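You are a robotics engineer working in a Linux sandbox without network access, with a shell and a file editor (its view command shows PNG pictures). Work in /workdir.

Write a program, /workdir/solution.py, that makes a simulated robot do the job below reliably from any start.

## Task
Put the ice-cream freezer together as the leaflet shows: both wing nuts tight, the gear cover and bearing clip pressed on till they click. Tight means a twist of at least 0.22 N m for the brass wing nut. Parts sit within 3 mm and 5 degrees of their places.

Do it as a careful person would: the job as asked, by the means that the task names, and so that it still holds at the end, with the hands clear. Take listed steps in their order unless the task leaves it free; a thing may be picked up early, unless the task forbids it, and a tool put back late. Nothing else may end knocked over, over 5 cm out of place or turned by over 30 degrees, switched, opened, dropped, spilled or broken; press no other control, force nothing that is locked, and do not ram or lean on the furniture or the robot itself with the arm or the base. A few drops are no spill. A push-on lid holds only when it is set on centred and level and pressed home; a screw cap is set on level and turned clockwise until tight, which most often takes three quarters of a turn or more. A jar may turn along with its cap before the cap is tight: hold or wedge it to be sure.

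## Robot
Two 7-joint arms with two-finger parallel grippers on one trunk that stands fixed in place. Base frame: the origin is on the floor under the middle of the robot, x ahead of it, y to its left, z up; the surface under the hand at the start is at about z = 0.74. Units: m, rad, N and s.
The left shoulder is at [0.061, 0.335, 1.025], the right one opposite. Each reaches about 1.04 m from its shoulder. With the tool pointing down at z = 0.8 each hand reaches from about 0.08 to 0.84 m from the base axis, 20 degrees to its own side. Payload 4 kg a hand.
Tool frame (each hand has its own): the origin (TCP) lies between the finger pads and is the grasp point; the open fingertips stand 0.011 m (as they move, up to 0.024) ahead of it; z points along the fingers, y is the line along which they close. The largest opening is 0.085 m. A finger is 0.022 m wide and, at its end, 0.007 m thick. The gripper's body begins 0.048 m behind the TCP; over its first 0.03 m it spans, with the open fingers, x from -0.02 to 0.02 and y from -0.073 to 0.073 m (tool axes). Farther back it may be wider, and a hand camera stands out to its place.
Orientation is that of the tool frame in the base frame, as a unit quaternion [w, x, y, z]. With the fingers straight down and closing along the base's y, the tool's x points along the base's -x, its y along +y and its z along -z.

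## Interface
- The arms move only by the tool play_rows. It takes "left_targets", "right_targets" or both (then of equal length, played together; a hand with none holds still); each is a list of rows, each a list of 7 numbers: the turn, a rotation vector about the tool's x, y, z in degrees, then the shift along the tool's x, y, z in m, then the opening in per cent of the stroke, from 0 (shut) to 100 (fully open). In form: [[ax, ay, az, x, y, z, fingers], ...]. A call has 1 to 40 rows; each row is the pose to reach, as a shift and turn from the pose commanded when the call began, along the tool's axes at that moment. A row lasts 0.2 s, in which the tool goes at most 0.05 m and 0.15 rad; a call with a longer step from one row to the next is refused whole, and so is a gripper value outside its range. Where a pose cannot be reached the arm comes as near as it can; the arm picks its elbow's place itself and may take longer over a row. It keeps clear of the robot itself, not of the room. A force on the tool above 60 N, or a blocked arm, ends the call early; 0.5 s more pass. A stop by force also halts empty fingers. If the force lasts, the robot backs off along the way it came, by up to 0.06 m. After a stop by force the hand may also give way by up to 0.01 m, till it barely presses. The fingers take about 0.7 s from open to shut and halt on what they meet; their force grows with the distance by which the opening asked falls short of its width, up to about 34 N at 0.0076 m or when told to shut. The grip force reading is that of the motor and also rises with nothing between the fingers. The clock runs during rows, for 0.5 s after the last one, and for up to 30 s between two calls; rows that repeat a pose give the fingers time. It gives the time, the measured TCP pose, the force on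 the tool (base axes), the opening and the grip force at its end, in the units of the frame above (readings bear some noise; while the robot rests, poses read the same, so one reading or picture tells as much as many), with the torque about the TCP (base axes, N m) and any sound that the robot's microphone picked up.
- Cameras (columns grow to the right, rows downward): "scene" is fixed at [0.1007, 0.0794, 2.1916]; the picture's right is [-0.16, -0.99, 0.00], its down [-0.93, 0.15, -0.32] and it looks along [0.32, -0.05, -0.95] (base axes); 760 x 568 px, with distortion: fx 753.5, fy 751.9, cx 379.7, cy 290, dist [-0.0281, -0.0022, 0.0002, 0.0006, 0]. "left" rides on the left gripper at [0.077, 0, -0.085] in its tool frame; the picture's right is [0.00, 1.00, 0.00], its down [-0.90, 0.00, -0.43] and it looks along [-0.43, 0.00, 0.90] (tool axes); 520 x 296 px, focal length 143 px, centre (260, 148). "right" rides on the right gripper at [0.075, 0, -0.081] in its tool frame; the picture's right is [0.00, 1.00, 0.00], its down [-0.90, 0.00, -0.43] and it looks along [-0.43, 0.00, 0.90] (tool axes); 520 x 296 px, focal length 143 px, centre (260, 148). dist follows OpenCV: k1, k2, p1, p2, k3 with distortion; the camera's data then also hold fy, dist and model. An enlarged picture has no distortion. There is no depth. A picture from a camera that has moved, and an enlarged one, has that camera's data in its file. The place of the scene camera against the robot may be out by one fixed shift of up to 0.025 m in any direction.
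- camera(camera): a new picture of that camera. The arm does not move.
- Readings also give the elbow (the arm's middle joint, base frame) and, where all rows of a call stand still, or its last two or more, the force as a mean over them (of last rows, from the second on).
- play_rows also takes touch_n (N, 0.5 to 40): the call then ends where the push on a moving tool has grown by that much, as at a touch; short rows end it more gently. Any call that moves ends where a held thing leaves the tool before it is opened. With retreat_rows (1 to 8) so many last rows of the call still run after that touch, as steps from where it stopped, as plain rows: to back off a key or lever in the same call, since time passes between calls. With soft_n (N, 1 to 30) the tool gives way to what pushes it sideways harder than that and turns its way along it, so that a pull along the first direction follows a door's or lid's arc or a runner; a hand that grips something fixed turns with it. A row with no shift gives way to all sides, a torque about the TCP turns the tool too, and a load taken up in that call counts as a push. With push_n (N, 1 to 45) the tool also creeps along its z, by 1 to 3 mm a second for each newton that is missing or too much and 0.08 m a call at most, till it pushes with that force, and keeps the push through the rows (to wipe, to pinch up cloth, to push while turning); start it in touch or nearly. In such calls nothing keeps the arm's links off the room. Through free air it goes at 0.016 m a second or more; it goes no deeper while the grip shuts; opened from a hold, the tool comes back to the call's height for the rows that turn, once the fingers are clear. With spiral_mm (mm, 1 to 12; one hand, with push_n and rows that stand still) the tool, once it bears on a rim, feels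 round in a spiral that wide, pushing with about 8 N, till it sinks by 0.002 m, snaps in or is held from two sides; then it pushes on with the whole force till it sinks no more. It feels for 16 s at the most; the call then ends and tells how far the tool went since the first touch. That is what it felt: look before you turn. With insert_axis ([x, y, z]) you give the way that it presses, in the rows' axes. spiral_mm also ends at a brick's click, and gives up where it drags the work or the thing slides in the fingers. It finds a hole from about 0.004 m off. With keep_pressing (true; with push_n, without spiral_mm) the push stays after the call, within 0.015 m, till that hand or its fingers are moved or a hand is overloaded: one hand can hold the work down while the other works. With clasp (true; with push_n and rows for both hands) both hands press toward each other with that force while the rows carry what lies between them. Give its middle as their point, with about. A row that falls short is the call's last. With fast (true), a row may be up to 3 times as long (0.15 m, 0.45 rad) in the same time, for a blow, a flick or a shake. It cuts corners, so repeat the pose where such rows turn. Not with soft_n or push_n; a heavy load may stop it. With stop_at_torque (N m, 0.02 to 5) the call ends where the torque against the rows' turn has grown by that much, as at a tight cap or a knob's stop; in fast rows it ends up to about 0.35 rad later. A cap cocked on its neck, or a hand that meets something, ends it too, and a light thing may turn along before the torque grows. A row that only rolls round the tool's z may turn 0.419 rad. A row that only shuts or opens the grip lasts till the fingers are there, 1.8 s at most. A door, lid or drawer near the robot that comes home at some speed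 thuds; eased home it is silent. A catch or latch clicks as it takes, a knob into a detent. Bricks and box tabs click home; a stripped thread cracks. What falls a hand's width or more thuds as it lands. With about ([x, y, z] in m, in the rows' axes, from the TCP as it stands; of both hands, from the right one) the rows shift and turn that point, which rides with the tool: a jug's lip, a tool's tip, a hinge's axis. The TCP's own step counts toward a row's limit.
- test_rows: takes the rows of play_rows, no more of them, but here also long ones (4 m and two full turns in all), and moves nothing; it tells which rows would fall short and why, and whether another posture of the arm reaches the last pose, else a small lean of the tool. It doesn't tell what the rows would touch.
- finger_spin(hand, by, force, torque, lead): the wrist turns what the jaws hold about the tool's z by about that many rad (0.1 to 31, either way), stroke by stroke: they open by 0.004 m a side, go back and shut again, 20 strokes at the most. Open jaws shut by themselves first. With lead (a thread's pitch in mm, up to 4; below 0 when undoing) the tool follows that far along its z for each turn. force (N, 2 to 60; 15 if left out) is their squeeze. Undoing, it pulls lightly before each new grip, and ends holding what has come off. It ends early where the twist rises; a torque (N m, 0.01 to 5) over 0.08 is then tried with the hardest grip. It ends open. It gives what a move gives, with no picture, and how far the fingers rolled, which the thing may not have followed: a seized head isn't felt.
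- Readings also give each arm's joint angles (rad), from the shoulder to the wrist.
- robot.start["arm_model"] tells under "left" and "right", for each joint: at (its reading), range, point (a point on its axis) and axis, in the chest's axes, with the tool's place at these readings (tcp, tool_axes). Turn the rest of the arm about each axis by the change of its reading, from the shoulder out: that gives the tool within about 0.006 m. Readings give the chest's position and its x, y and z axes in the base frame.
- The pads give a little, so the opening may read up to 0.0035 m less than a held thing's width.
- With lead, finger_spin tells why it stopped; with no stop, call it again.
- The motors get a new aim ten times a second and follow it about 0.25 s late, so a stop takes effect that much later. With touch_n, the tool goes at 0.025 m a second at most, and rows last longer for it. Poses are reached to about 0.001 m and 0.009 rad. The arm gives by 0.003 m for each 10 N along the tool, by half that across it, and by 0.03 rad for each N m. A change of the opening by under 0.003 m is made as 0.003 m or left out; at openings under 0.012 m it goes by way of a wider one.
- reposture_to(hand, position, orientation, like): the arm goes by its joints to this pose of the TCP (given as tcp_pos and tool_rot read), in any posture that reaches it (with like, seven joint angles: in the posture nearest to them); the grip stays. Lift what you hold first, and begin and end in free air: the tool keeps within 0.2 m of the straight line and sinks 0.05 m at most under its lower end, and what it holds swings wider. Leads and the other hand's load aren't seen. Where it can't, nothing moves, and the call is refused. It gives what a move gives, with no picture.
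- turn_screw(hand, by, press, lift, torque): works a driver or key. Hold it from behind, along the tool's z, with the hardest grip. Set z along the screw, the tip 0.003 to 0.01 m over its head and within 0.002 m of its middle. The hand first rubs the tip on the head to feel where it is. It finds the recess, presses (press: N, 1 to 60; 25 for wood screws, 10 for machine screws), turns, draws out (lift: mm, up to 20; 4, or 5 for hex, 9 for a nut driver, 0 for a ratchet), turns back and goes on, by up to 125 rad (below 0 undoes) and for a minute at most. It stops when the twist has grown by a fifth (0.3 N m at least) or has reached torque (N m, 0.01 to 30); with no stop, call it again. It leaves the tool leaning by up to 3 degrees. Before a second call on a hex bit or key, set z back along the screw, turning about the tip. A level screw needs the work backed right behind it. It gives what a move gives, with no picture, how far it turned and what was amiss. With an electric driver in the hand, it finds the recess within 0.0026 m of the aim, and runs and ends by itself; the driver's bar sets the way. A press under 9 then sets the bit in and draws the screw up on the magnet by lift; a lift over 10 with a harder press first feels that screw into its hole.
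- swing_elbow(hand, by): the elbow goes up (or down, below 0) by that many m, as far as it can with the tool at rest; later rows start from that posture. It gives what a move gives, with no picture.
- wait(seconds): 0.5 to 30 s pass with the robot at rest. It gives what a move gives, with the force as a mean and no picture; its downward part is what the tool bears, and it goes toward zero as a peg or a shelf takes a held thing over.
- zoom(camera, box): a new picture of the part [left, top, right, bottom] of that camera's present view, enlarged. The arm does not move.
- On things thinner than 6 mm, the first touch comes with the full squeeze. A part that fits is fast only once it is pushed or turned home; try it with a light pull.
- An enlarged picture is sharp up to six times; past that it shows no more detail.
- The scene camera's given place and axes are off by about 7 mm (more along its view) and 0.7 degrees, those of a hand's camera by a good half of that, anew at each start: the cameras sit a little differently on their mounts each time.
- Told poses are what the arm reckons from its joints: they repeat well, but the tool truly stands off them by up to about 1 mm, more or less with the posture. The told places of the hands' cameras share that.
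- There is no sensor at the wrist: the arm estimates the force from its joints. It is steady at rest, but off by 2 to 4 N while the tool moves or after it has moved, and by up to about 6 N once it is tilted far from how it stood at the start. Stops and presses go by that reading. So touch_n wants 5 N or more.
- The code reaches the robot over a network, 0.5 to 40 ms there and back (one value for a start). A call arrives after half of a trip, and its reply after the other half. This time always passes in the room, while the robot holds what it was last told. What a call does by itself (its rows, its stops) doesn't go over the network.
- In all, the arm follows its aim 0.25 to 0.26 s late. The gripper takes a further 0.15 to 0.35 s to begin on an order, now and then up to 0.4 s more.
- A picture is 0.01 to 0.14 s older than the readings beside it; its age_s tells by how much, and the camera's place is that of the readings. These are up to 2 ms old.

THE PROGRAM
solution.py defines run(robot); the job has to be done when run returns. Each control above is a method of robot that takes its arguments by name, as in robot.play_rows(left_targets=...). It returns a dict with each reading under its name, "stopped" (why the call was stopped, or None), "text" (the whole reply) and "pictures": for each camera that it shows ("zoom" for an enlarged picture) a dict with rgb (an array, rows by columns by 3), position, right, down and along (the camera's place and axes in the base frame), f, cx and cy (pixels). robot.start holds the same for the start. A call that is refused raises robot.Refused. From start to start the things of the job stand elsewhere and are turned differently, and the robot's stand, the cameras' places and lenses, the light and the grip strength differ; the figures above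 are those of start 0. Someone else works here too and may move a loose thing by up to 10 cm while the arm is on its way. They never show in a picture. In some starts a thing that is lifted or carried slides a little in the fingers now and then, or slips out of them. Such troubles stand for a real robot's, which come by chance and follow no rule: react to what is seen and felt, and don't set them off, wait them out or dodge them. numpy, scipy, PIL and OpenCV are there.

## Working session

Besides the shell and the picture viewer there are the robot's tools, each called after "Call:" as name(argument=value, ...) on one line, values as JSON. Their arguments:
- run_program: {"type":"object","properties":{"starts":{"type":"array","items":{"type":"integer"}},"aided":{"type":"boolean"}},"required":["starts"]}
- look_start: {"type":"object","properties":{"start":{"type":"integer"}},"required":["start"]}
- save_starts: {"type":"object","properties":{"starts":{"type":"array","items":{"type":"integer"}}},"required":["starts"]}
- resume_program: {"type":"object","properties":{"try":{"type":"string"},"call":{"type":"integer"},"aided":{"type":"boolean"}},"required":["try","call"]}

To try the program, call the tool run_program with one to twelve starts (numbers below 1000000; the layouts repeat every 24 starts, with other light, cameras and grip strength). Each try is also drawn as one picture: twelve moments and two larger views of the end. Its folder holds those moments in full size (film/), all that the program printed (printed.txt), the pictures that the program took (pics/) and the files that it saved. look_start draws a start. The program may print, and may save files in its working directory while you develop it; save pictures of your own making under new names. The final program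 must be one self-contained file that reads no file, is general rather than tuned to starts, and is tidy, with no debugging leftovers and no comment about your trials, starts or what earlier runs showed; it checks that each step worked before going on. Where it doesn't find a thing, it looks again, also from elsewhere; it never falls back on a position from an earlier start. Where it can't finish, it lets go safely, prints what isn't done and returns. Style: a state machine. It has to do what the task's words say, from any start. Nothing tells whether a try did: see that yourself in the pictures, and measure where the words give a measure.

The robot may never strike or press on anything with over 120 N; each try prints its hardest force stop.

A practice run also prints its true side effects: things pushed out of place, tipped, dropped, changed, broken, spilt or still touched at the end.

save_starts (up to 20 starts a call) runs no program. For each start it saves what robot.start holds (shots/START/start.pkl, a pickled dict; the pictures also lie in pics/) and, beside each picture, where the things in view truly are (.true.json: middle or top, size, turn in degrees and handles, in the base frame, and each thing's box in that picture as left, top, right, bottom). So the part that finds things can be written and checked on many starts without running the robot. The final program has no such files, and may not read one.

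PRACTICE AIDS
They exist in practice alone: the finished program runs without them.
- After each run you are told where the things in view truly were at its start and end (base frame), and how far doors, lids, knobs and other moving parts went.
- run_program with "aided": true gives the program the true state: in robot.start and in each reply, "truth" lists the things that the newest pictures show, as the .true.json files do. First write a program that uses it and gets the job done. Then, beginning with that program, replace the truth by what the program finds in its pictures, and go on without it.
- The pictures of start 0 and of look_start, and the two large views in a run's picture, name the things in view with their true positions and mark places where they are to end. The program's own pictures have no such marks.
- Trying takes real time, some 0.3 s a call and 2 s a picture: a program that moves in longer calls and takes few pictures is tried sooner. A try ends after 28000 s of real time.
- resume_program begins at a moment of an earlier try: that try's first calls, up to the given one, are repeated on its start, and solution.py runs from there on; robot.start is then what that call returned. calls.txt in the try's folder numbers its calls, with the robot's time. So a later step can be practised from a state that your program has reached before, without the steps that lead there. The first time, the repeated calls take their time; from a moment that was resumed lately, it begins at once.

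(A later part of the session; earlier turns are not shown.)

Call:
run_program(starts=[24,26,31,32,33,38,39,40,41,44,46,47], aided=true)

```text
start 24: the program ran to its end; ended at 48 s after 34 calls; force stops 0; side effects: none; picture: runs/009_start24/film.png
truly, at the start (base frame, m): wooden freezer tub middle [0.67, 0.03, 0.827], turned 1.0 degrees; cream cylinder middle [0.762, 0.218, 0.802], turned 106.0 degrees; dasher middle [0.544, 0.213, 0.82], turned -73.0 degrees; white scraper middle [0.656, 0.346, 0.804], turned -103.0 degrees; white scraper middle [0.672, 0.412, 0.804], turned 77.0 degrees; cylinder lid middle [0.492, 0.398, 0.749], turned -170.0 degrees; blue gear frame middle [0.661, -0.281, 0.76], turned -92.0 degrees; black spacer middle [0.513, -0.013, 0.753], turned 69.0 degrees; black spacer middle [0.797, 0.32, 0.753], turned -106.0 degrees; brass crown gear middle [0.445, 0.057, 0.751], turned -50.0 degrees; freezer crank middle [0.5, -0.183, 0.751], turned 131.0 degrees; brass wing nut middle [0.709, -0.488, 0.751], turned -36.0 degrees; brass wing nut middle [0.474, -0.428, 0.751], turned 68.0 degrees; blue gear cover middle [0.66, -0.134, 0.754], turned -77.0 degrees; black bearing clip middle [0.538, -0.358, 0.75], turned 62.0 degrees
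truly, at the end (base frame, m): wooden freezer tub middle [0.67, 0.03, 0.827], turned 1.0 degrees; cream cylinder middle [0.762, 0.218, 0.802], turned 106.0 degrees; dasher middle [0.544, 0.213, 0.82], turned -73.0 degrees; white scraper middle [0.656, 0.346, 0.804], turned -103.0 degrees; white scraper middle [0.672, 0.412, 0.804], turned 77.0 degrees; cylinder lid middle [0.492, 0.398, 0.749], turned -170.0 degrees; blue gear frame middle [0.661, -0.281, 0.76], turned -92.0 degrees; black spacer middle [0.513, -0.013, 0.753], turned 69.0 degrees; black spacer middle [0.797, 0.32, 0.753], turned -106.0 degrees; brass crown gear middle [0.445, 0.057, 0.751], turned -50.0 degrees; freezer crank middle [0.5, -0.183, 0.751], turned 131.0 degrees; brass wing nut middle [0.709, -0.488, 0.751], turned -36.0 degrees; brass wing nut middle [0.474, -0.428, 0.751], turned 68.0 degrees; blue gear cover middle [0.66, -0.134, 0.754], turned -77.0 degrees; black bearing clip middle [0.538, -0.358, 0.75], turned 62.0 degrees; drying stand middle [0.664, 0.379, 0.792], turned -103.0 degrees
left 14 t 47.8

start 26: the program ran to its end; ended at 47 s after 34 calls; force stops 0; side effects: none; picture: runs/009_start26/film.png
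truly, at the start (base frame, m): wooden freezer tub middle [0.715, 0.104, 0.827], turned 5.0 degrees; cream cylinder middle [0.689, 0.298, 0.802], turned -99.0 degrees; dasher middle [0.511, 0.266, 0.82], turned -60.0 degrees; white scraper middle [0.607, 0.402, 0.804], turned -93.0 degrees; white scraper middle [0.61, 0.47, 0.804], turned 87.0 degrees; cylinder lid middle [0.484, 0.409, 0.749], turned 123.0 degrees; blue gear frame middle [0.641, -0.213, 0.76], turned -109.0 degrees; black spacer middle [0.793, 0.359, 0.753], turned 82.0 degrees; black spacer middle [0.523, 0.139, 0.753], turned -124.0 degrees; brass crown gear middle [0.455, -0.386, 0.751], turned -1.0 degrees; freezer crank middle [0.464, -0.194, 0.751], turned 161.0 degrees; brass wing nut middle [0.828, -0.354, 0.751], turned -62.0 degrees; brass wing nut middle [0.681, -0.039, 0.751], turned 74.0 degrees; blue gear cover middle [0.439, -0.004, 0.754], turned 8.0 degrees; black bearing clip middle [0.798, -0.264, 0.75], turned -61.0 degrees
truly, at the end (base frame, m): wooden freezer tub middle [0.715, 0.104, 0.827], turned 5.0 degrees; cream cylinder middle [0.689, 0.298, 0.802], turned -99.0 degrees; dasher middle [0.511, 0.266, 0.82], turned -60.0 degrees; white scraper middle [0.607, 0.402, 0.804], turned -93.0 degrees; white scraper middle [0.61, 0.47, 0.804], turned 87.0 degrees; cylinder lid middle [0.484, 0.409, 0.749], turned 123.0 degrees; blue gear frame middle [0.641, -0.213, 0.76], turned -109.0 degrees; black spacer middle [0.793, 0.359, 0.753], turned 82.0 degrees; black spacer middle [0.523, 0.139, 0.753], turned -124.0 degrees; brass crown gear middle [0.455, -0.386, 0.751], turned -1.0 degrees; freezer crank middle [0.464, -0.194, 0.751], turned 161.0 degrees; brass wing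 nut middle [0.828, -0.354, 0.751], turned -62.0 degrees; brass wing nut middle [0.681, -0.039, 0.751], turned 74.0 degrees; blue gear cover middle [0.439, -0.004, 0.754], turned 8.0 degrees; black bearing clip middle [0.798, -0.264, 0.75], turned -61.0 degrees; drying stand middle [0.608, 0.436, 0.792], turned -93.0 degrees
left 14 t 47.3

start 31: the program ran to its end; ended at 47 s after 34 calls; force stops 0; side effects: none; picture: runs/009_start31/film.png
truly, at the start (base frame, m): wooden freezer tub middle [0.676, 0.101, 0.827], turned -7.0 degrees; cream cylinder middle [0.729, 0.305, 0.802], turned -73.0 degrees; dasher middle [0.577, 0.312, 0.82], turned -88.0 degrees; white scraper middle [0.726, 0.409, 0.804], turned -61.0 degrees; white scraper middle [0.693, 0.468, 0.804], turned 119.0 degrees; cylinder lid middle [0.536, 0.515, 0.749], turned 178.0 degrees; blue gear frame middle [0.682, -0.143, 0.76], turned -94.0 degrees; black spacer middle [0.527, 0.408, 0.753], turned 117.0 degrees; black spacer middle [0.511, 0.163, 0.753], turned -62.0 degrees; brass crown gear middle [0.47, 0.03, 0.751], turned 144.0 degrees; freezer crank middle [0.463, -0.113, 0.751], turned 150.0 degrees; brass wing nut middle [0.556, -0.186, 0.751], turned -77.0 degrees; brass wing nut middle [0.466, -0.26, 0.751], turned 116.0 degrees; blue gear cover middle [0.83, -0.156, 0.754], turned -174.0 degrees; black bearing clip middle [0.524, -0.256, 0.75], turned 164.0 degrees; drying stand middle [0.71, 0.438, 0.792], turned -61.0 degrees
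truly, at the end (base frame, m): wooden freezer tub middle [0.676, 0.101, 0.827], turned -7.0 degrees; cream cylinder middle [0.729, 0.305, 0.802], turned -73.0 degrees; dasher middle [0.577, 0.312, 0.82], turned -88.0 degrees; white scraper middle [0.726, 0.409, 0.804], turned -61.0 degrees; white scraper middle [0.693, 0.468, 0.804], turned 119.0 degrees; cylinder lid middle [0.536, 0.515, 0.749], turned 178.0 degrees; blue gear frame middle [0.682, -0.143, 0.76], turned -94.0 degrees; black spacer middle [0.527, 0.408, 0.753], turned 117.0 degrees; black spacer middle [0.511, 0.163, 0.753], turned -62.0 degrees; brass crown gear middle [0.47, 0.03, 0.751], turned 144.0 degrees; freezer crank middle [0.463, -0.113, 0.751], turned 150.0 degrees; brass wing nut middle [0.556, -0.186, 0.751], turned -77.0 degrees; brass wing nut middle [0.466, -0.26, 0.751], turned 116.0 degrees; blue gear cover middle [0.83, -0.156, 0.754], turned -174.0 degrees; black bearing clip middle [0.524, -0.256, 0.75], turned 164.0 degrees; drying stand middle [0.71, 0.438, 0.792], turned -61.0 degrees
left 14 t 47.2

start 32: the program ran to its end; ended at 45 s after 34 calls; force stops 0; side effects: none; picture: runs/009_start32/film.png
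truly, at the start (base frame, m): wooden freezer tub middle [0.6, -0.07, 0.827], turned -90.0 degrees; cream cylinder middle [0.642, 0.143, 0.802], turned 87.0 degrees; dasher middle [0.839, 0.181, 0.82], turned -168.0 degrees; white scraper middle [0.754, 0.267, 0.804], turned -98.0 degrees; white scraper middle [0.763, 0.334, 0.804], turned 82.0 degrees; cylinder lid middle [0.552, 0.317, 0.749], turned 14.0 degrees; blue gear frame middle [0.675, -0.344, 0.76], turned 167.0 degrees; black spacer middle [0.76, 0.07, 0.753], turned -84.0 degrees; black spacer middle [0.413, 0.087, 0.753], turned 162.0 degrees; brass crown gear middle [0.451, -0.186, 0.751], turned -82.0 degrees; freezer crank middle [0.465, -0.341, 0.751], turned 154.0 degrees; brass wing nut middle [0.478, -0.496, 0.751], turned -3.0 degrees; brass wing nut middle [0.631, -0.551, 0.751], turned -125.0 degrees; blue gear cover middle [0.771, -0.052, 0.754], turned -137.0 degrees; black bearing clip middle [0.759, -0.494, 0.75], turned 172.0 degrees
truly, at the end (base frame, m): wooden freezer tub middle [0.6, -0.07, 0.827], turned -90.0 degrees; cream cylinder middle [0.642, 0.143, 0.802], turned 87.0 degrees; dasher middle [0.839, 0.181, 0.82], turned -168.0 degrees; white scraper middle [0.754, 0.267, 0.804], turned -98.0 degrees; white scraper middle [0.763, 0.334, 0.804], turned 82.0 degrees; cylinder lid middle [0.552, 0.317, 0.749], turned 14.0 degrees; blue gear frame middle [0.675, -0.344, 0.76], turned 167.0 degrees; black spacer middle [0.76, 0.07, 0.753], turned -84.0 degrees; black spacer middle [0.413, 0.087, 0.753], turned 162.0 degrees; brass crown gear middle [0.451, -0.186, 0.751], turned -82.0 degrees; freezer crank middle [0.465, -0.341, 0.751], turned 154.0 degrees; brass wing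 nut middle [0.478, -0.496, 0.751], turned -3.0 degrees; brass wing nut middle [0.631, -0.551, 0.751], turned -125.0 degrees; blue gear cover middle [0.771, -0.052, 0.754], turned -137.0 degrees; black bearing clip middle [0.759, -0.494, 0.75], turned 172.0 degrees
left 14 t 45.3

start 33: the program ran to its end; ended at 41 s after 39 calls; force stops 0; side effects: none; picture: runs/009_start33/film.png
truly, at the start (base frame, m): wooden freezer tub middle [0.629, -0.069, 0.827], turned -97.0 degrees; cream cylinder middle [0.859, 0.298, 0.802], turned -61.0 degrees; dasher middle [0.623, 0.126, 0.82], turned 158.0 degrees; white scraper middle [0.708, 0.275, 0.804], turned -72.0 degrees; white scraper middle [0.687, 0.339, 0.804], turned 108.0 degrees; cylinder lid middle [0.567, 0.273, 0.749], turned 61.0 degrees; blue gear frame middle [0.699, -0.364, 0.76], turned -90.0 degrees; black spacer middle [0.494, -0.078, 0.753], turned 85.0 degrees; black spacer middle [0.732, 0.151, 0.753], turned 23.0 degrees; brass crown gear middle [0.446, -0.198, 0.751], turned 64.0 degrees; freezer crank middle [0.553, -0.331, 0.751], turned 169.0 degrees; brass wing nut middle [0.674, -0.551, 0.751], turned 152.0 degrees; brass wing nut middle [0.797, -0.557, 0.751], turned 77.0 degrees; blue gear cover middle [0.808, -0.011, 0.754], turned -175.0 degrees; black bearing clip middle [0.55, -0.495, 0.75], turned 33.0 degrees; drying stand middle [0.698, 0.307, 0.792], turned -72.0 degrees
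truly, at the end (base frame, m): wooden freezer tub middle [0.629, -0.069, 0.827], turned -97.0 degrees; cream cylinder middle [0.859, 0.298, 0.802], turned -61.0 degrees; dasher middle [0.623, 0.126, 0.82], turned 158.0 degrees; white scraper middle [0.708, 0.275, 0.804], turned -72.0 degrees; white scraper middle [0.687, 0.339, 0.804], turned 108.0 degrees; cylinder lid middle [0.567, 0.273, 0.749], turned 61.0 degrees; blue gear frame middle [0.699, -0.364, 0.76], turned -90.0 degrees; black spacer middle [0.494, -0.078, 0.753], turned 85.0 degrees; black spacer middle [0.732, 0.151, 0.753], turned 23.0 degrees; brass crown gear middle [0.446, -0.198, 0.751], turned 64.0 degrees; freezer crank middle [0.553, -0.331, 0.751], turned 169.0 degrees; brass wing nut middle [0.674, -0.551, 0.751], turned 152.0 degrees; brass wing nut middle [0.797, -0.557, 0.751], turned 77.0 degrees; blue gear cover middle [0.808, -0.011, 0.754], turned -175.0 degrees; black bearing clip middle [0.55, -0.495, 0.75], turned 33.0 degrees
left 14 t 40.8

start 38: the program ran to its end; ended at 47 s after 34 calls; force stops 0; side effects: none; picture: runs/009_start38/film.png
truly, at the start (base frame, m): wooden freezer tub middle [0.634, -0.044, 0.827], turned -79.0 degrees; cream cylinder middle [0.663, 0.185, 0.802], turned 93.0 degrees; dasher middle [0.459, -0.026, 0.82], turned -75.0 degrees; white scraper middle [0.774, 0.304, 0.804], turned -78.0 degrees; white scraper middle [0.76, 0.37, 0.804], turned 102.0 degrees; cylinder lid middle [0.522, 0.219, 0.749], turned 178.0 degrees; blue gear frame middle [0.896, -0.403, 0.76], turned -73.0 degrees; black spacer middle [0.465, 0.322, 0.753], turned -52.0 degrees; black spacer middle [0.41, 0.179, 0.753], turned 60.0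 degrees; brass crown gear middle [0.456, -0.142, 0.751], turned -71.0 degrees; freezer crank middle [0.515, -0.277, 0.751], turned 159.0 degrees; brass wing nut middle [0.644, -0.381, 0.751], turned 116.0 degrees; brass wing nut middle [0.568, -0.403, 0.751], turned 49.0 degrees; blue gear cover middle [0.664, -0.28, 0.754], turned -179.0 degrees; black bearing clip middle [0.826, 0.027, 0.75], turned 146.0 degrees; drying stand middle [0.767, 0.337, 0.792], turned -78.0 degrees
truly, at the end (base frame, m): wooden freezer tub middle [0.634, -0.044, 0.827], turned -79.0 degrees; cream cylinder middle [0.663, 0.185, 0.802], turned 93.0 degrees; dasher middle [0.459, -0.026, 0.82], turned -75.0 degrees; white scraper middle [0.774, 0.304, 0.804], turned -78.0 degrees; white scraper middle [0.76, 0.37, 0.804], turned 102.0 degrees; cylinder lid middle [0.522, 0.219, 0.749], turned 178.0 degrees; blue gear frame middle [0.896, -0.403, 0.76], turned -73.0 degrees; black spacer middle [0.465, 0.322, 0.753], turned -52.0 degrees; black spacer middle [0.41, 0.179, 0.753], turned 60.0 degrees; brass crown gear middle [0.456, -0.142, 0.751], turned -71.0 degrees; freezer crank middle [0.515, -0.277, 0.751], turned 159.0 degrees; brass wing nut middle [0.644, -0.381, 0.751], turned 116.0 degrees; brass wing nut middle [0.568, -0.403, 0.751], turned 49.0 degrees; blue gear cover middle [0.664, -0.28, 0.754], turned -179.0 degrees; black bearing clip middle [0.826, 0.027, 0.75], turned 146.0 degrees
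left 14 t 46.7

start 39: the program ran to its end; ended at 47 s after 34 calls; force stops 0; side effects: none; picture: runs/009_start39/film.png
truly, at the start (base frame, m): wooden freezer tub middle [0.722, 0.06, 0.827], turned 4.0 degrees; cream cylinder middle [0.717, 0.263, 0.802], turned 56.0 degrees; dasher middle [0.523, 0.221, 0.82], turned -42.0 degrees; white scraper middle [0.763, 0.377, 0.804], turned -75.0 degrees; white scraper middle [0.746, 0.442, 0.804], turned 105.0 degrees; cylinder lid middle [0.548, 0.414, 0.749], turned 81.0 degrees; blue gear frame middle [0.661, -0.178, 0.76], turned -85.0 degrees; black spacer middle [0.433, 0.335, 0.753], turned 111.0 degrees; black spacer middle [0.402, 0.189, 0.753], turned -17.0 degrees; brass crown gear middle [0.812, -0.149, 0.751], turned -25.0 degrees; freezer crank middle [0.502, -0.172, 0.751], turned 166.0 degrees; brass wing nut middle [0.498, -0.298, 0.751], turned 95.0 degrees; brass wing nut middle [0.727, -0.41, 0.751], turned -128.0 degrees; blue gear cover middle [0.486, 0.096, 0.754], turned -49.0 degrees; black bearing clip middle [0.59, -0.428, 0.75], turned -67.0 degrees
truly, at the end (base frame, m): wooden freezer tub middle [0.722, 0.06, 0.827], turned 4.0 degrees; cream cylinder middle [0.717, 0.263, 0.802], turned 56.0 degrees; dasher middle [0.523, 0.221, 0.82], turned -42.0 degrees; white scraper middle [0.763, 0.377, 0.804], turned -75.0 degrees; white scraper middle [0.746, 0.442, 0.804], turned 105.0 degrees; cylinder lid middle [0.548, 0.414, 0.749], turned 81.0 degrees; blue gear frame middle [0.661, -0.178, 0.76], turned -85.0 degrees; black spacer middle [0.433, 0.335, 0.753], turned 111.0 degrees; black spacer middle [0.402, 0.189, 0.753], turned -17.0 degrees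; brass crown gear middle [0.812, -0.149, 0.751], turned -25.0 degrees; freezer crank middle [0.502, -0.172, 0.751], turned 166.0 degrees; brass wing nut middle [0.498, -0.298, 0.751], turned 95.0 degrees; brass wing nut middle [0.727, -0.41, 0.751], turned -128.0 degrees; blue gear cover middle [0.486, 0.096, 0.754], turned -49.0 degrees; black bearing clip middle [0.59, -0.428, 0.75], turned -67.0 degrees
left 14 t 47.3

start 40: the program ran to its end; ended at 41 s after 39 calls; force stops 0; side effects: none; picture: runs/009_start40/film.png
truly, at the start (base frame, m): wooden freezer tub middle [0.559, -0.006, 0.827], turned 177.0 degrees; cream cylinder middle [0.807, 0.271, 0.802], turned -26.0 degrees; dasher middle [0.634, 0.149, 0.82], turned 177.0 degrees; white scraper middle [0.645, 0.23, 0.804], turned -85.0 degrees; white scraper middle [0.639, 0.297, 0.804], turned 95.0 degrees; cylinder lid middle [0.522, 0.293, 0.749], turned -157.0 degrees; blue gear frame middle [0.858, -0.42, 0.76], turned -61.0 degrees; black spacer middle [0.748, -0.101, 0.753], turned 32.0 degrees; black spacer middle [0.62, 0.375, 0.753], turned 50.0 degrees; brass crown gear middle [0.561, -0.167, 0.751], turned -84.0 degrees; freezer crank middle [0.53, -0.338, 0.751], turned 169.0 degrees; brass wing nut middle [0.443, -0.151, 0.751], turned -30.0 degrees; brass wing nut middle [0.611, -0.464, 0.751], turned 82.0 degrees; blue gear cover middle [0.709, -0.19, 0.754], turned 148.0 degrees; black bearing clip middle [0.799, -0.212, 0.75], turned 126.0 degrees; drying stand middle [0.642, 0.263, 0.792], turned -85.0 degrees
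truly, at the end (base frame, m): wooden freezer tub middle [0.559, -0.006, 0.827], turned 177.0 degrees; cream cylinder middle [0.807, 0.271, 0.802], turned -26.0 degrees; dasher middle [0.634, 0.149, 0.82], turned 177.0 degrees; white scraper middle [0.645, 0.23, 0.804], turned -85.0 degrees; white scraper middle [0.639, 0.297, 0.804], turned 95.0 degrees; cylinder lid middle [0.522, 0.293, 0.749], turned -157.0 degrees; blue gear frame middle [0.858, -0.42, 0.76], turned -61.0 degrees; black spacer middle [0.748, -0.101, 0.753], turned 32.0 degrees; black spacer middle [0.62, 0.375, 0.753], turned 50.0 degrees; brass crown gear middle [0.561, -0.167, 0.751], turned -84.0 degrees; freezer crank middle [0.53, -0.338, 0.751], turned 169.0 degrees; brass wing nut middle [0.443, -0.151, 0.751], turned -30.0 degrees; brass wing nut middle [0.611, -0.464, 0.751], turned 82.0 degrees; blue gear cover middle [0.709, -0.19, 0.754], turned 148.0 degrees; black bearing clip middle [0.799, -0.212, 0.75], turned 126.0 degrees; drying stand middle [0.642, 0.263, 0.792], turned -85.0 degrees
left 14 t 40.9

start 41: the program ran to its end; ended at 48 s after 34 calls; force stops 0; side effects: none; picture: runs/009_start41/film.png
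truly, at the start (base frame, m): wooden freezer tub middle [0.638, 0.072, 0.827], turned -87.0 degrees; cream cylinder middle [0.839, 0.091, 0.802], turned -83.0 degrees; dasher middle [0.852, 0.309, 0.82], turned -93.0 degrees; white scraper middle [0.702, 0.449, 0.804], turned -108.0 degrees; white scraper middle [0.724, 0.513, 0.804], turned 72.0 degrees; cylinder lid middle [0.591, 0.372, 0.749], turned 171.0 degrees; blue gear frame middle [0.724, -0.2, 0.76], turned -91.0 degrees; black spacer middle [0.507, 0.155, 0.753], turned -80.0 degrees; black spacer middle [0.562, 0.46, 0.753], turned 113.0 degrees; brass crown gear middle [0.489, 0.029, 0.751], turned 110.0 degrees; freezer crank middle [0.586, -0.24, 0.751], turned 162.0 degrees; brass wing nut middle [0.507, -0.076, 0.751], turned -10.0 degrees; brass wing nut middle [0.569, -0.378, 0.751], turned 122.0 degrees; blue gear cover middle [0.71, -0.42, 0.754], turned 157.0 degrees; black bearing clip middle [0.882, -0.033, 0.75], turned -151.0 degrees
truly, at the end (base frame, m): wooden freezer tub middle [0.638, 0.072, 0.827], turned -87.0 degrees; cream cylinder middle [0.839, 0.091, 0.802], turned -83.0 degrees; dasher middle [0.852, 0.309, 0.82], turned -93.0 degrees; white scraper middle [0.702, 0.449, 0.804], turned -108.0 degrees; white scraper middle [0.724, 0.513, 0.804], turned 72.0 degrees; cylinder lid middle [0.591, 0.372, 0.749], turned 171.0 degrees; blue gear frame middle [0.724, -0.2, 0.76], turned -91.0 degrees; black spacer middle [0.507, 0.155, 0.753], turned -80.0 degrees; black spacer middle [0.562, 0.46, 0.753], turned 113.0 degrees; brass crown gear middle [0.489, 0.029, 0.751], turned 110.0 degrees; freezer crank middle [0.586, -0.24, 0.751], turned 162.0 degrees; brass wing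 nut middle [0.507, -0.076, 0.751], turned -10.0 degrees; brass wing nut middle [0.569, -0.378, 0.751], turned 122.0 degrees; blue gear cover middle [0.71, -0.42, 0.754], turned 157.0 degrees; black bearing clip middle [0.882, -0.033, 0.75], turned -151.0 degrees; drying stand middle [0.713, 0.481, 0.792], turned -108.0 degrees
left 14 t 47.6

start 44: the program ran to its end; ended at 47 s after 34 calls; force stops 0; side effects: none; picture: runs/009_start44/film.png
truly, at the start (base frame, m): wooden freezer tub middle [0.657, -0.027, 0.827], turned -87.0 degrees; cream cylinder middle [0.837, 0.19, 0.802], turned 63.0 degrees; dasher middle [0.686, 0.178, 0.82], turned -68.0 degrees; white scraper middle [0.74, 0.286, 0.804], turned -87.0 degrees; white scraper middle [0.737, 0.354, 0.804], turned 93.0 degrees; cylinder lid middle [0.612, 0.316, 0.749], turned -87.0 degrees; blue gear frame middle [0.85, -0.477, 0.76], turned -78.0 degrees; black spacer middle [0.548, 0.15, 0.753], turned 130.0 degrees; black spacer middle [0.51, 0.32, 0.753], turned -118.0 degrees; brass crown gear middle [0.51, -0.051, 0.751], turned -4.0 degrees; freezer crank middle [0.525, -0.252, 0.751], turned 161.0 degrees; brass wing nut middle [0.637, -0.343, 0.751], turned -91.0 degrees; brass wing nut middle [0.617, -0.461, 0.751], turned -73.0 degrees; blue gear cover middle [0.708, -0.252, 0.754], turned 156.0 degrees; black bearing clip middle [0.788, -0.042, 0.75], turned -132.0 degrees
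truly, at the end (base frame, m): wooden freezer tub middle [0.657, -0.027, 0.827], turned -87.0 degrees; cream cylinder middle [0.837, 0.19, 0.802], turned 63.0 degrees; dasher middle [0.686, 0.178, 0.82], turned -68.0 degrees; white scraper middle [0.74, 0.286, 0.804], turned -87.0 degrees; white scraper middle [0.737, 0.354, 0.804], turned 93.0 degrees; cylinder lid middle [0.612, 0.316, 0.749], turned -87.0 degrees; blue gear frame middle [0.85, -0.477, 0.76], turned -78.0 degrees; black spacer middle [0.548, 0.15, 0.753], turned 130.0 degrees; black spacer middle [0.51, 0.32, 0.753], turned -118.0 degrees; brass crown gear middle [0.51, -0.051, 0.751], turned -4.0 degrees; freezer crank middle [0.525, -0.252, 0.751], turned 161.0 degrees; brass wing nut middle [0.637, -0.343, 0.751], turned -91.0 degrees; brass wing nut middle [0.617, -0.461, 0.751], turned -73.0 degrees; blue gear cover middle [0.708, -0.252, 0.754], turned 156.0 degrees; black bearing clip middle [0.788, -0.042, 0.75], turned -132.0 degrees
left 14 t 47.4

start 46: the program ran to its end; ended at 48 s after 34 calls; force stops 0; side effects: none; picture: runs/009_start46/film.png
truly, at the start (base frame, m): wooden freezer tub middle [0.659, 0.083, 0.827], turned 6.0 degrees; cream cylinder middle [0.78, 0.296, 0.802], turned -155.0 degrees; dasher middle [0.619, 0.263, 0.82], turned -165.0 degrees; white scraper middle [0.755, 0.411, 0.804], turned -111.0 degrees; white scraper middle [0.779, 0.474, 0.804], turned 69.0 degrees; cylinder lid middle [0.508, 0.457, 0.749], turned -109.0 degrees; blue gear frame middle [0.667, -0.188, 0.76], turned -111.0 degrees; black spacer middle [0.627, 0.426, 0.753], turned -124.0 degrees; black spacer middle [0.446, 0.062, 0.753], turned 140.0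 degrees; brass crown gear middle [0.444, 0.141, 0.751], turned -155.0 degrees; freezer crank middle [0.475, -0.174, 0.751], turned 157.0 degrees; brass wing nut middle [0.457, -0.371, 0.751], turned -119.0 degrees; brass wing nut middle [0.72, -0.401, 0.751], turned 157.0 degrees; blue gear cover middle [0.797, -0.081, 0.754], turned -93.0 degrees; black bearing clip middle [0.573, -0.412, 0.75], turned -107.0 degrees
truly, at the end (base frame, m): wooden freezer tub middle [0.659, 0.083, 0.827], turned 6.0 degrees; cream cylinder middle [0.78, 0.296, 0.802], turned -155.0 degrees; dasher middle [0.619, 0.263, 0.82], turned -165.0 degrees; white scraper middle [0.755, 0.411, 0.804], turned -111.0 degrees; white scraper middle [0.779, 0.474, 0.804], turned 69.0 degrees; cylinder lid middle [0.508, 0.457, 0.749], turned -109.0 degrees; blue gear frame middle [0.667, -0.188, 0.76], turned -111.0 degrees; black spacer middle [0.627, 0.426, 0.753], turned -124.0 degrees; black spacer middle [0.446, 0.062, 0.753], turned 140.0 degrees; brass crown gear middle [0.444, 0.141, 0.751], turned -155.0 degrees; freezer crank middle [0.475, -0.174, 0.751], turned 157.0 degrees; brass wing nut middle [0.457, -0.371, 0.751], turned -119.0 degrees; brass wing nut middle [0.72, -0.401, 0.751], turned 157.0 degrees; blue gear cover middle [0.797, -0.081, 0.754], turned -93.0 degrees; black bearing clip middle [0.573, -0.412, 0.75], turned -107.0 degrees
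left 14 t 47.7

start 47: the program ran to its end; ended at 47 s after 34 calls; force stops 0; side effects: none; picture: runs/009_start47/film.png
truly, at the start (base frame, m): wooden freezer tub middle [0.65, 0.034, 0.827], turned -91.0 degrees; cream cylinder middle [0.831, 0.015, 0.802], turned 57.0 degrees; dasher middle [0.622, 0.258, 0.82], turned -104.0 degrees; white scraper middle [0.733, 0.391, 0.804], turned -69.0 degrees; white scraper middle [0.709, 0.454, 0.804], turned 111.0 degrees; cylinder lid middle [0.843, 0.209, 0.749], turned -151.0 degrees; blue gear frame middle [0.774, -0.27, 0.76], turned -84.0 degrees; black spacer middle [0.6, 0.45, 0.753], turned -8.0 degrees; black spacer middle [0.819, 0.453, 0.753], turned -37.0 degrees; brass crown gear middle [0.603, -0.253, 0.751], turned -91.0 degrees; freezer crank middle [0.51, -0.207, 0.751], turned 166.0 degrees; brass wing nut middle [0.495, -0.091, 0.751], turned -169.0 degrees; brass wing nut middle [0.666, -0.492, 0.751], turned -134.0 degrees; blue gear cover middle [0.784, -0.175, 0.754], turned -83.0 degrees; black bearing clip middle [0.608, -0.356, 0.75], turned -96.0 degrees
truly, at the end (base frame, m): wooden freezer tub middle [0.65, 0.034, 0.827], turned -91.0 degrees; cream cylinder middle [0.831, 0.015, 0.802], turned 57.0 degrees; dasher middle [0.622, 0.258, 0.82], turned -104.0 degrees; white scraper middle [0.733, 0.391, 0.804], turned -69.0 degrees; white scraper middle [0.709, 0.454, 0.804], turned 111.0 degrees; cylinder lid middle [0.843, 0.209, 0.749], turned -151.0 degrees; blue gear frame middle [0.774, -0.27, 0.76], turned -84.0 degrees; black spacer middle [0.6, 0.45, 0.753], turned -8.0 degrees; black spacer middle [0.819, 0.453, 0.753], turned -37.0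 degrees; brass crown gear middle [0.603, -0.253, 0.751], turned -91.0 degrees; freezer crank middle [0.51, -0.207, 0.751], turned 166.0 degrees; brass wing nut middle [0.495, -0.091, 0.751], turned -169.0 degrees; brass wing nut middle [0.666, -0.492, 0.751], turned -134.0 degrees; blue gear cover middle [0.784, -0.175, 0.754], turned -83.0 degrees; black bearing clip middle [0.608, -0.356, 0.75], turned -96.0 degrees
left 14 t 47.2
```

```bash
cd /workdir && wc -l src/*.py dev/*.py && cat build.sh
```

```text
   221 src/a_geometry.py
   208 src/b_parts.py
   135 src/c_vision.py
   142 src/d_arm.py
    99 src/f_plan.py
   210 src/g_job.py
    36 dev/aided.py
     5 dev/c0.py
    86 dev/hook.py
     7 dev/layouts.py
    18 dev/lg.py
   150 dev/meas.py
    16 dev/mont.py
    22 dev/plantest.py
    16 dev/plotlay.py
    25 dev/smoke.py
  1015 dev/sol.py
    15 dev/surveyonly.py
    33 dev/sv.py
    19 dev/t1.py
    11 dev/t2.py
     8 dev/t3.py
    40 dev/t4.py
     9 dev/t5.py
    42 dev/t6.py
    25 dev/t7.py
    69 dev/xlib.py
  2682 total
#!/bin/bash
# build.sh [extra dev files...]  : no args = final program
cd /workdir; cat src/*.py > solution.py; cp solution.py dev/sol.py
for f in "$@"; do cat dev/$f.py >> solution.py; done
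python -m pyflakes solution.py 2>/dev/null; python -c "import ast;ast.parse(open('/workdir/solution.py').read())"
```

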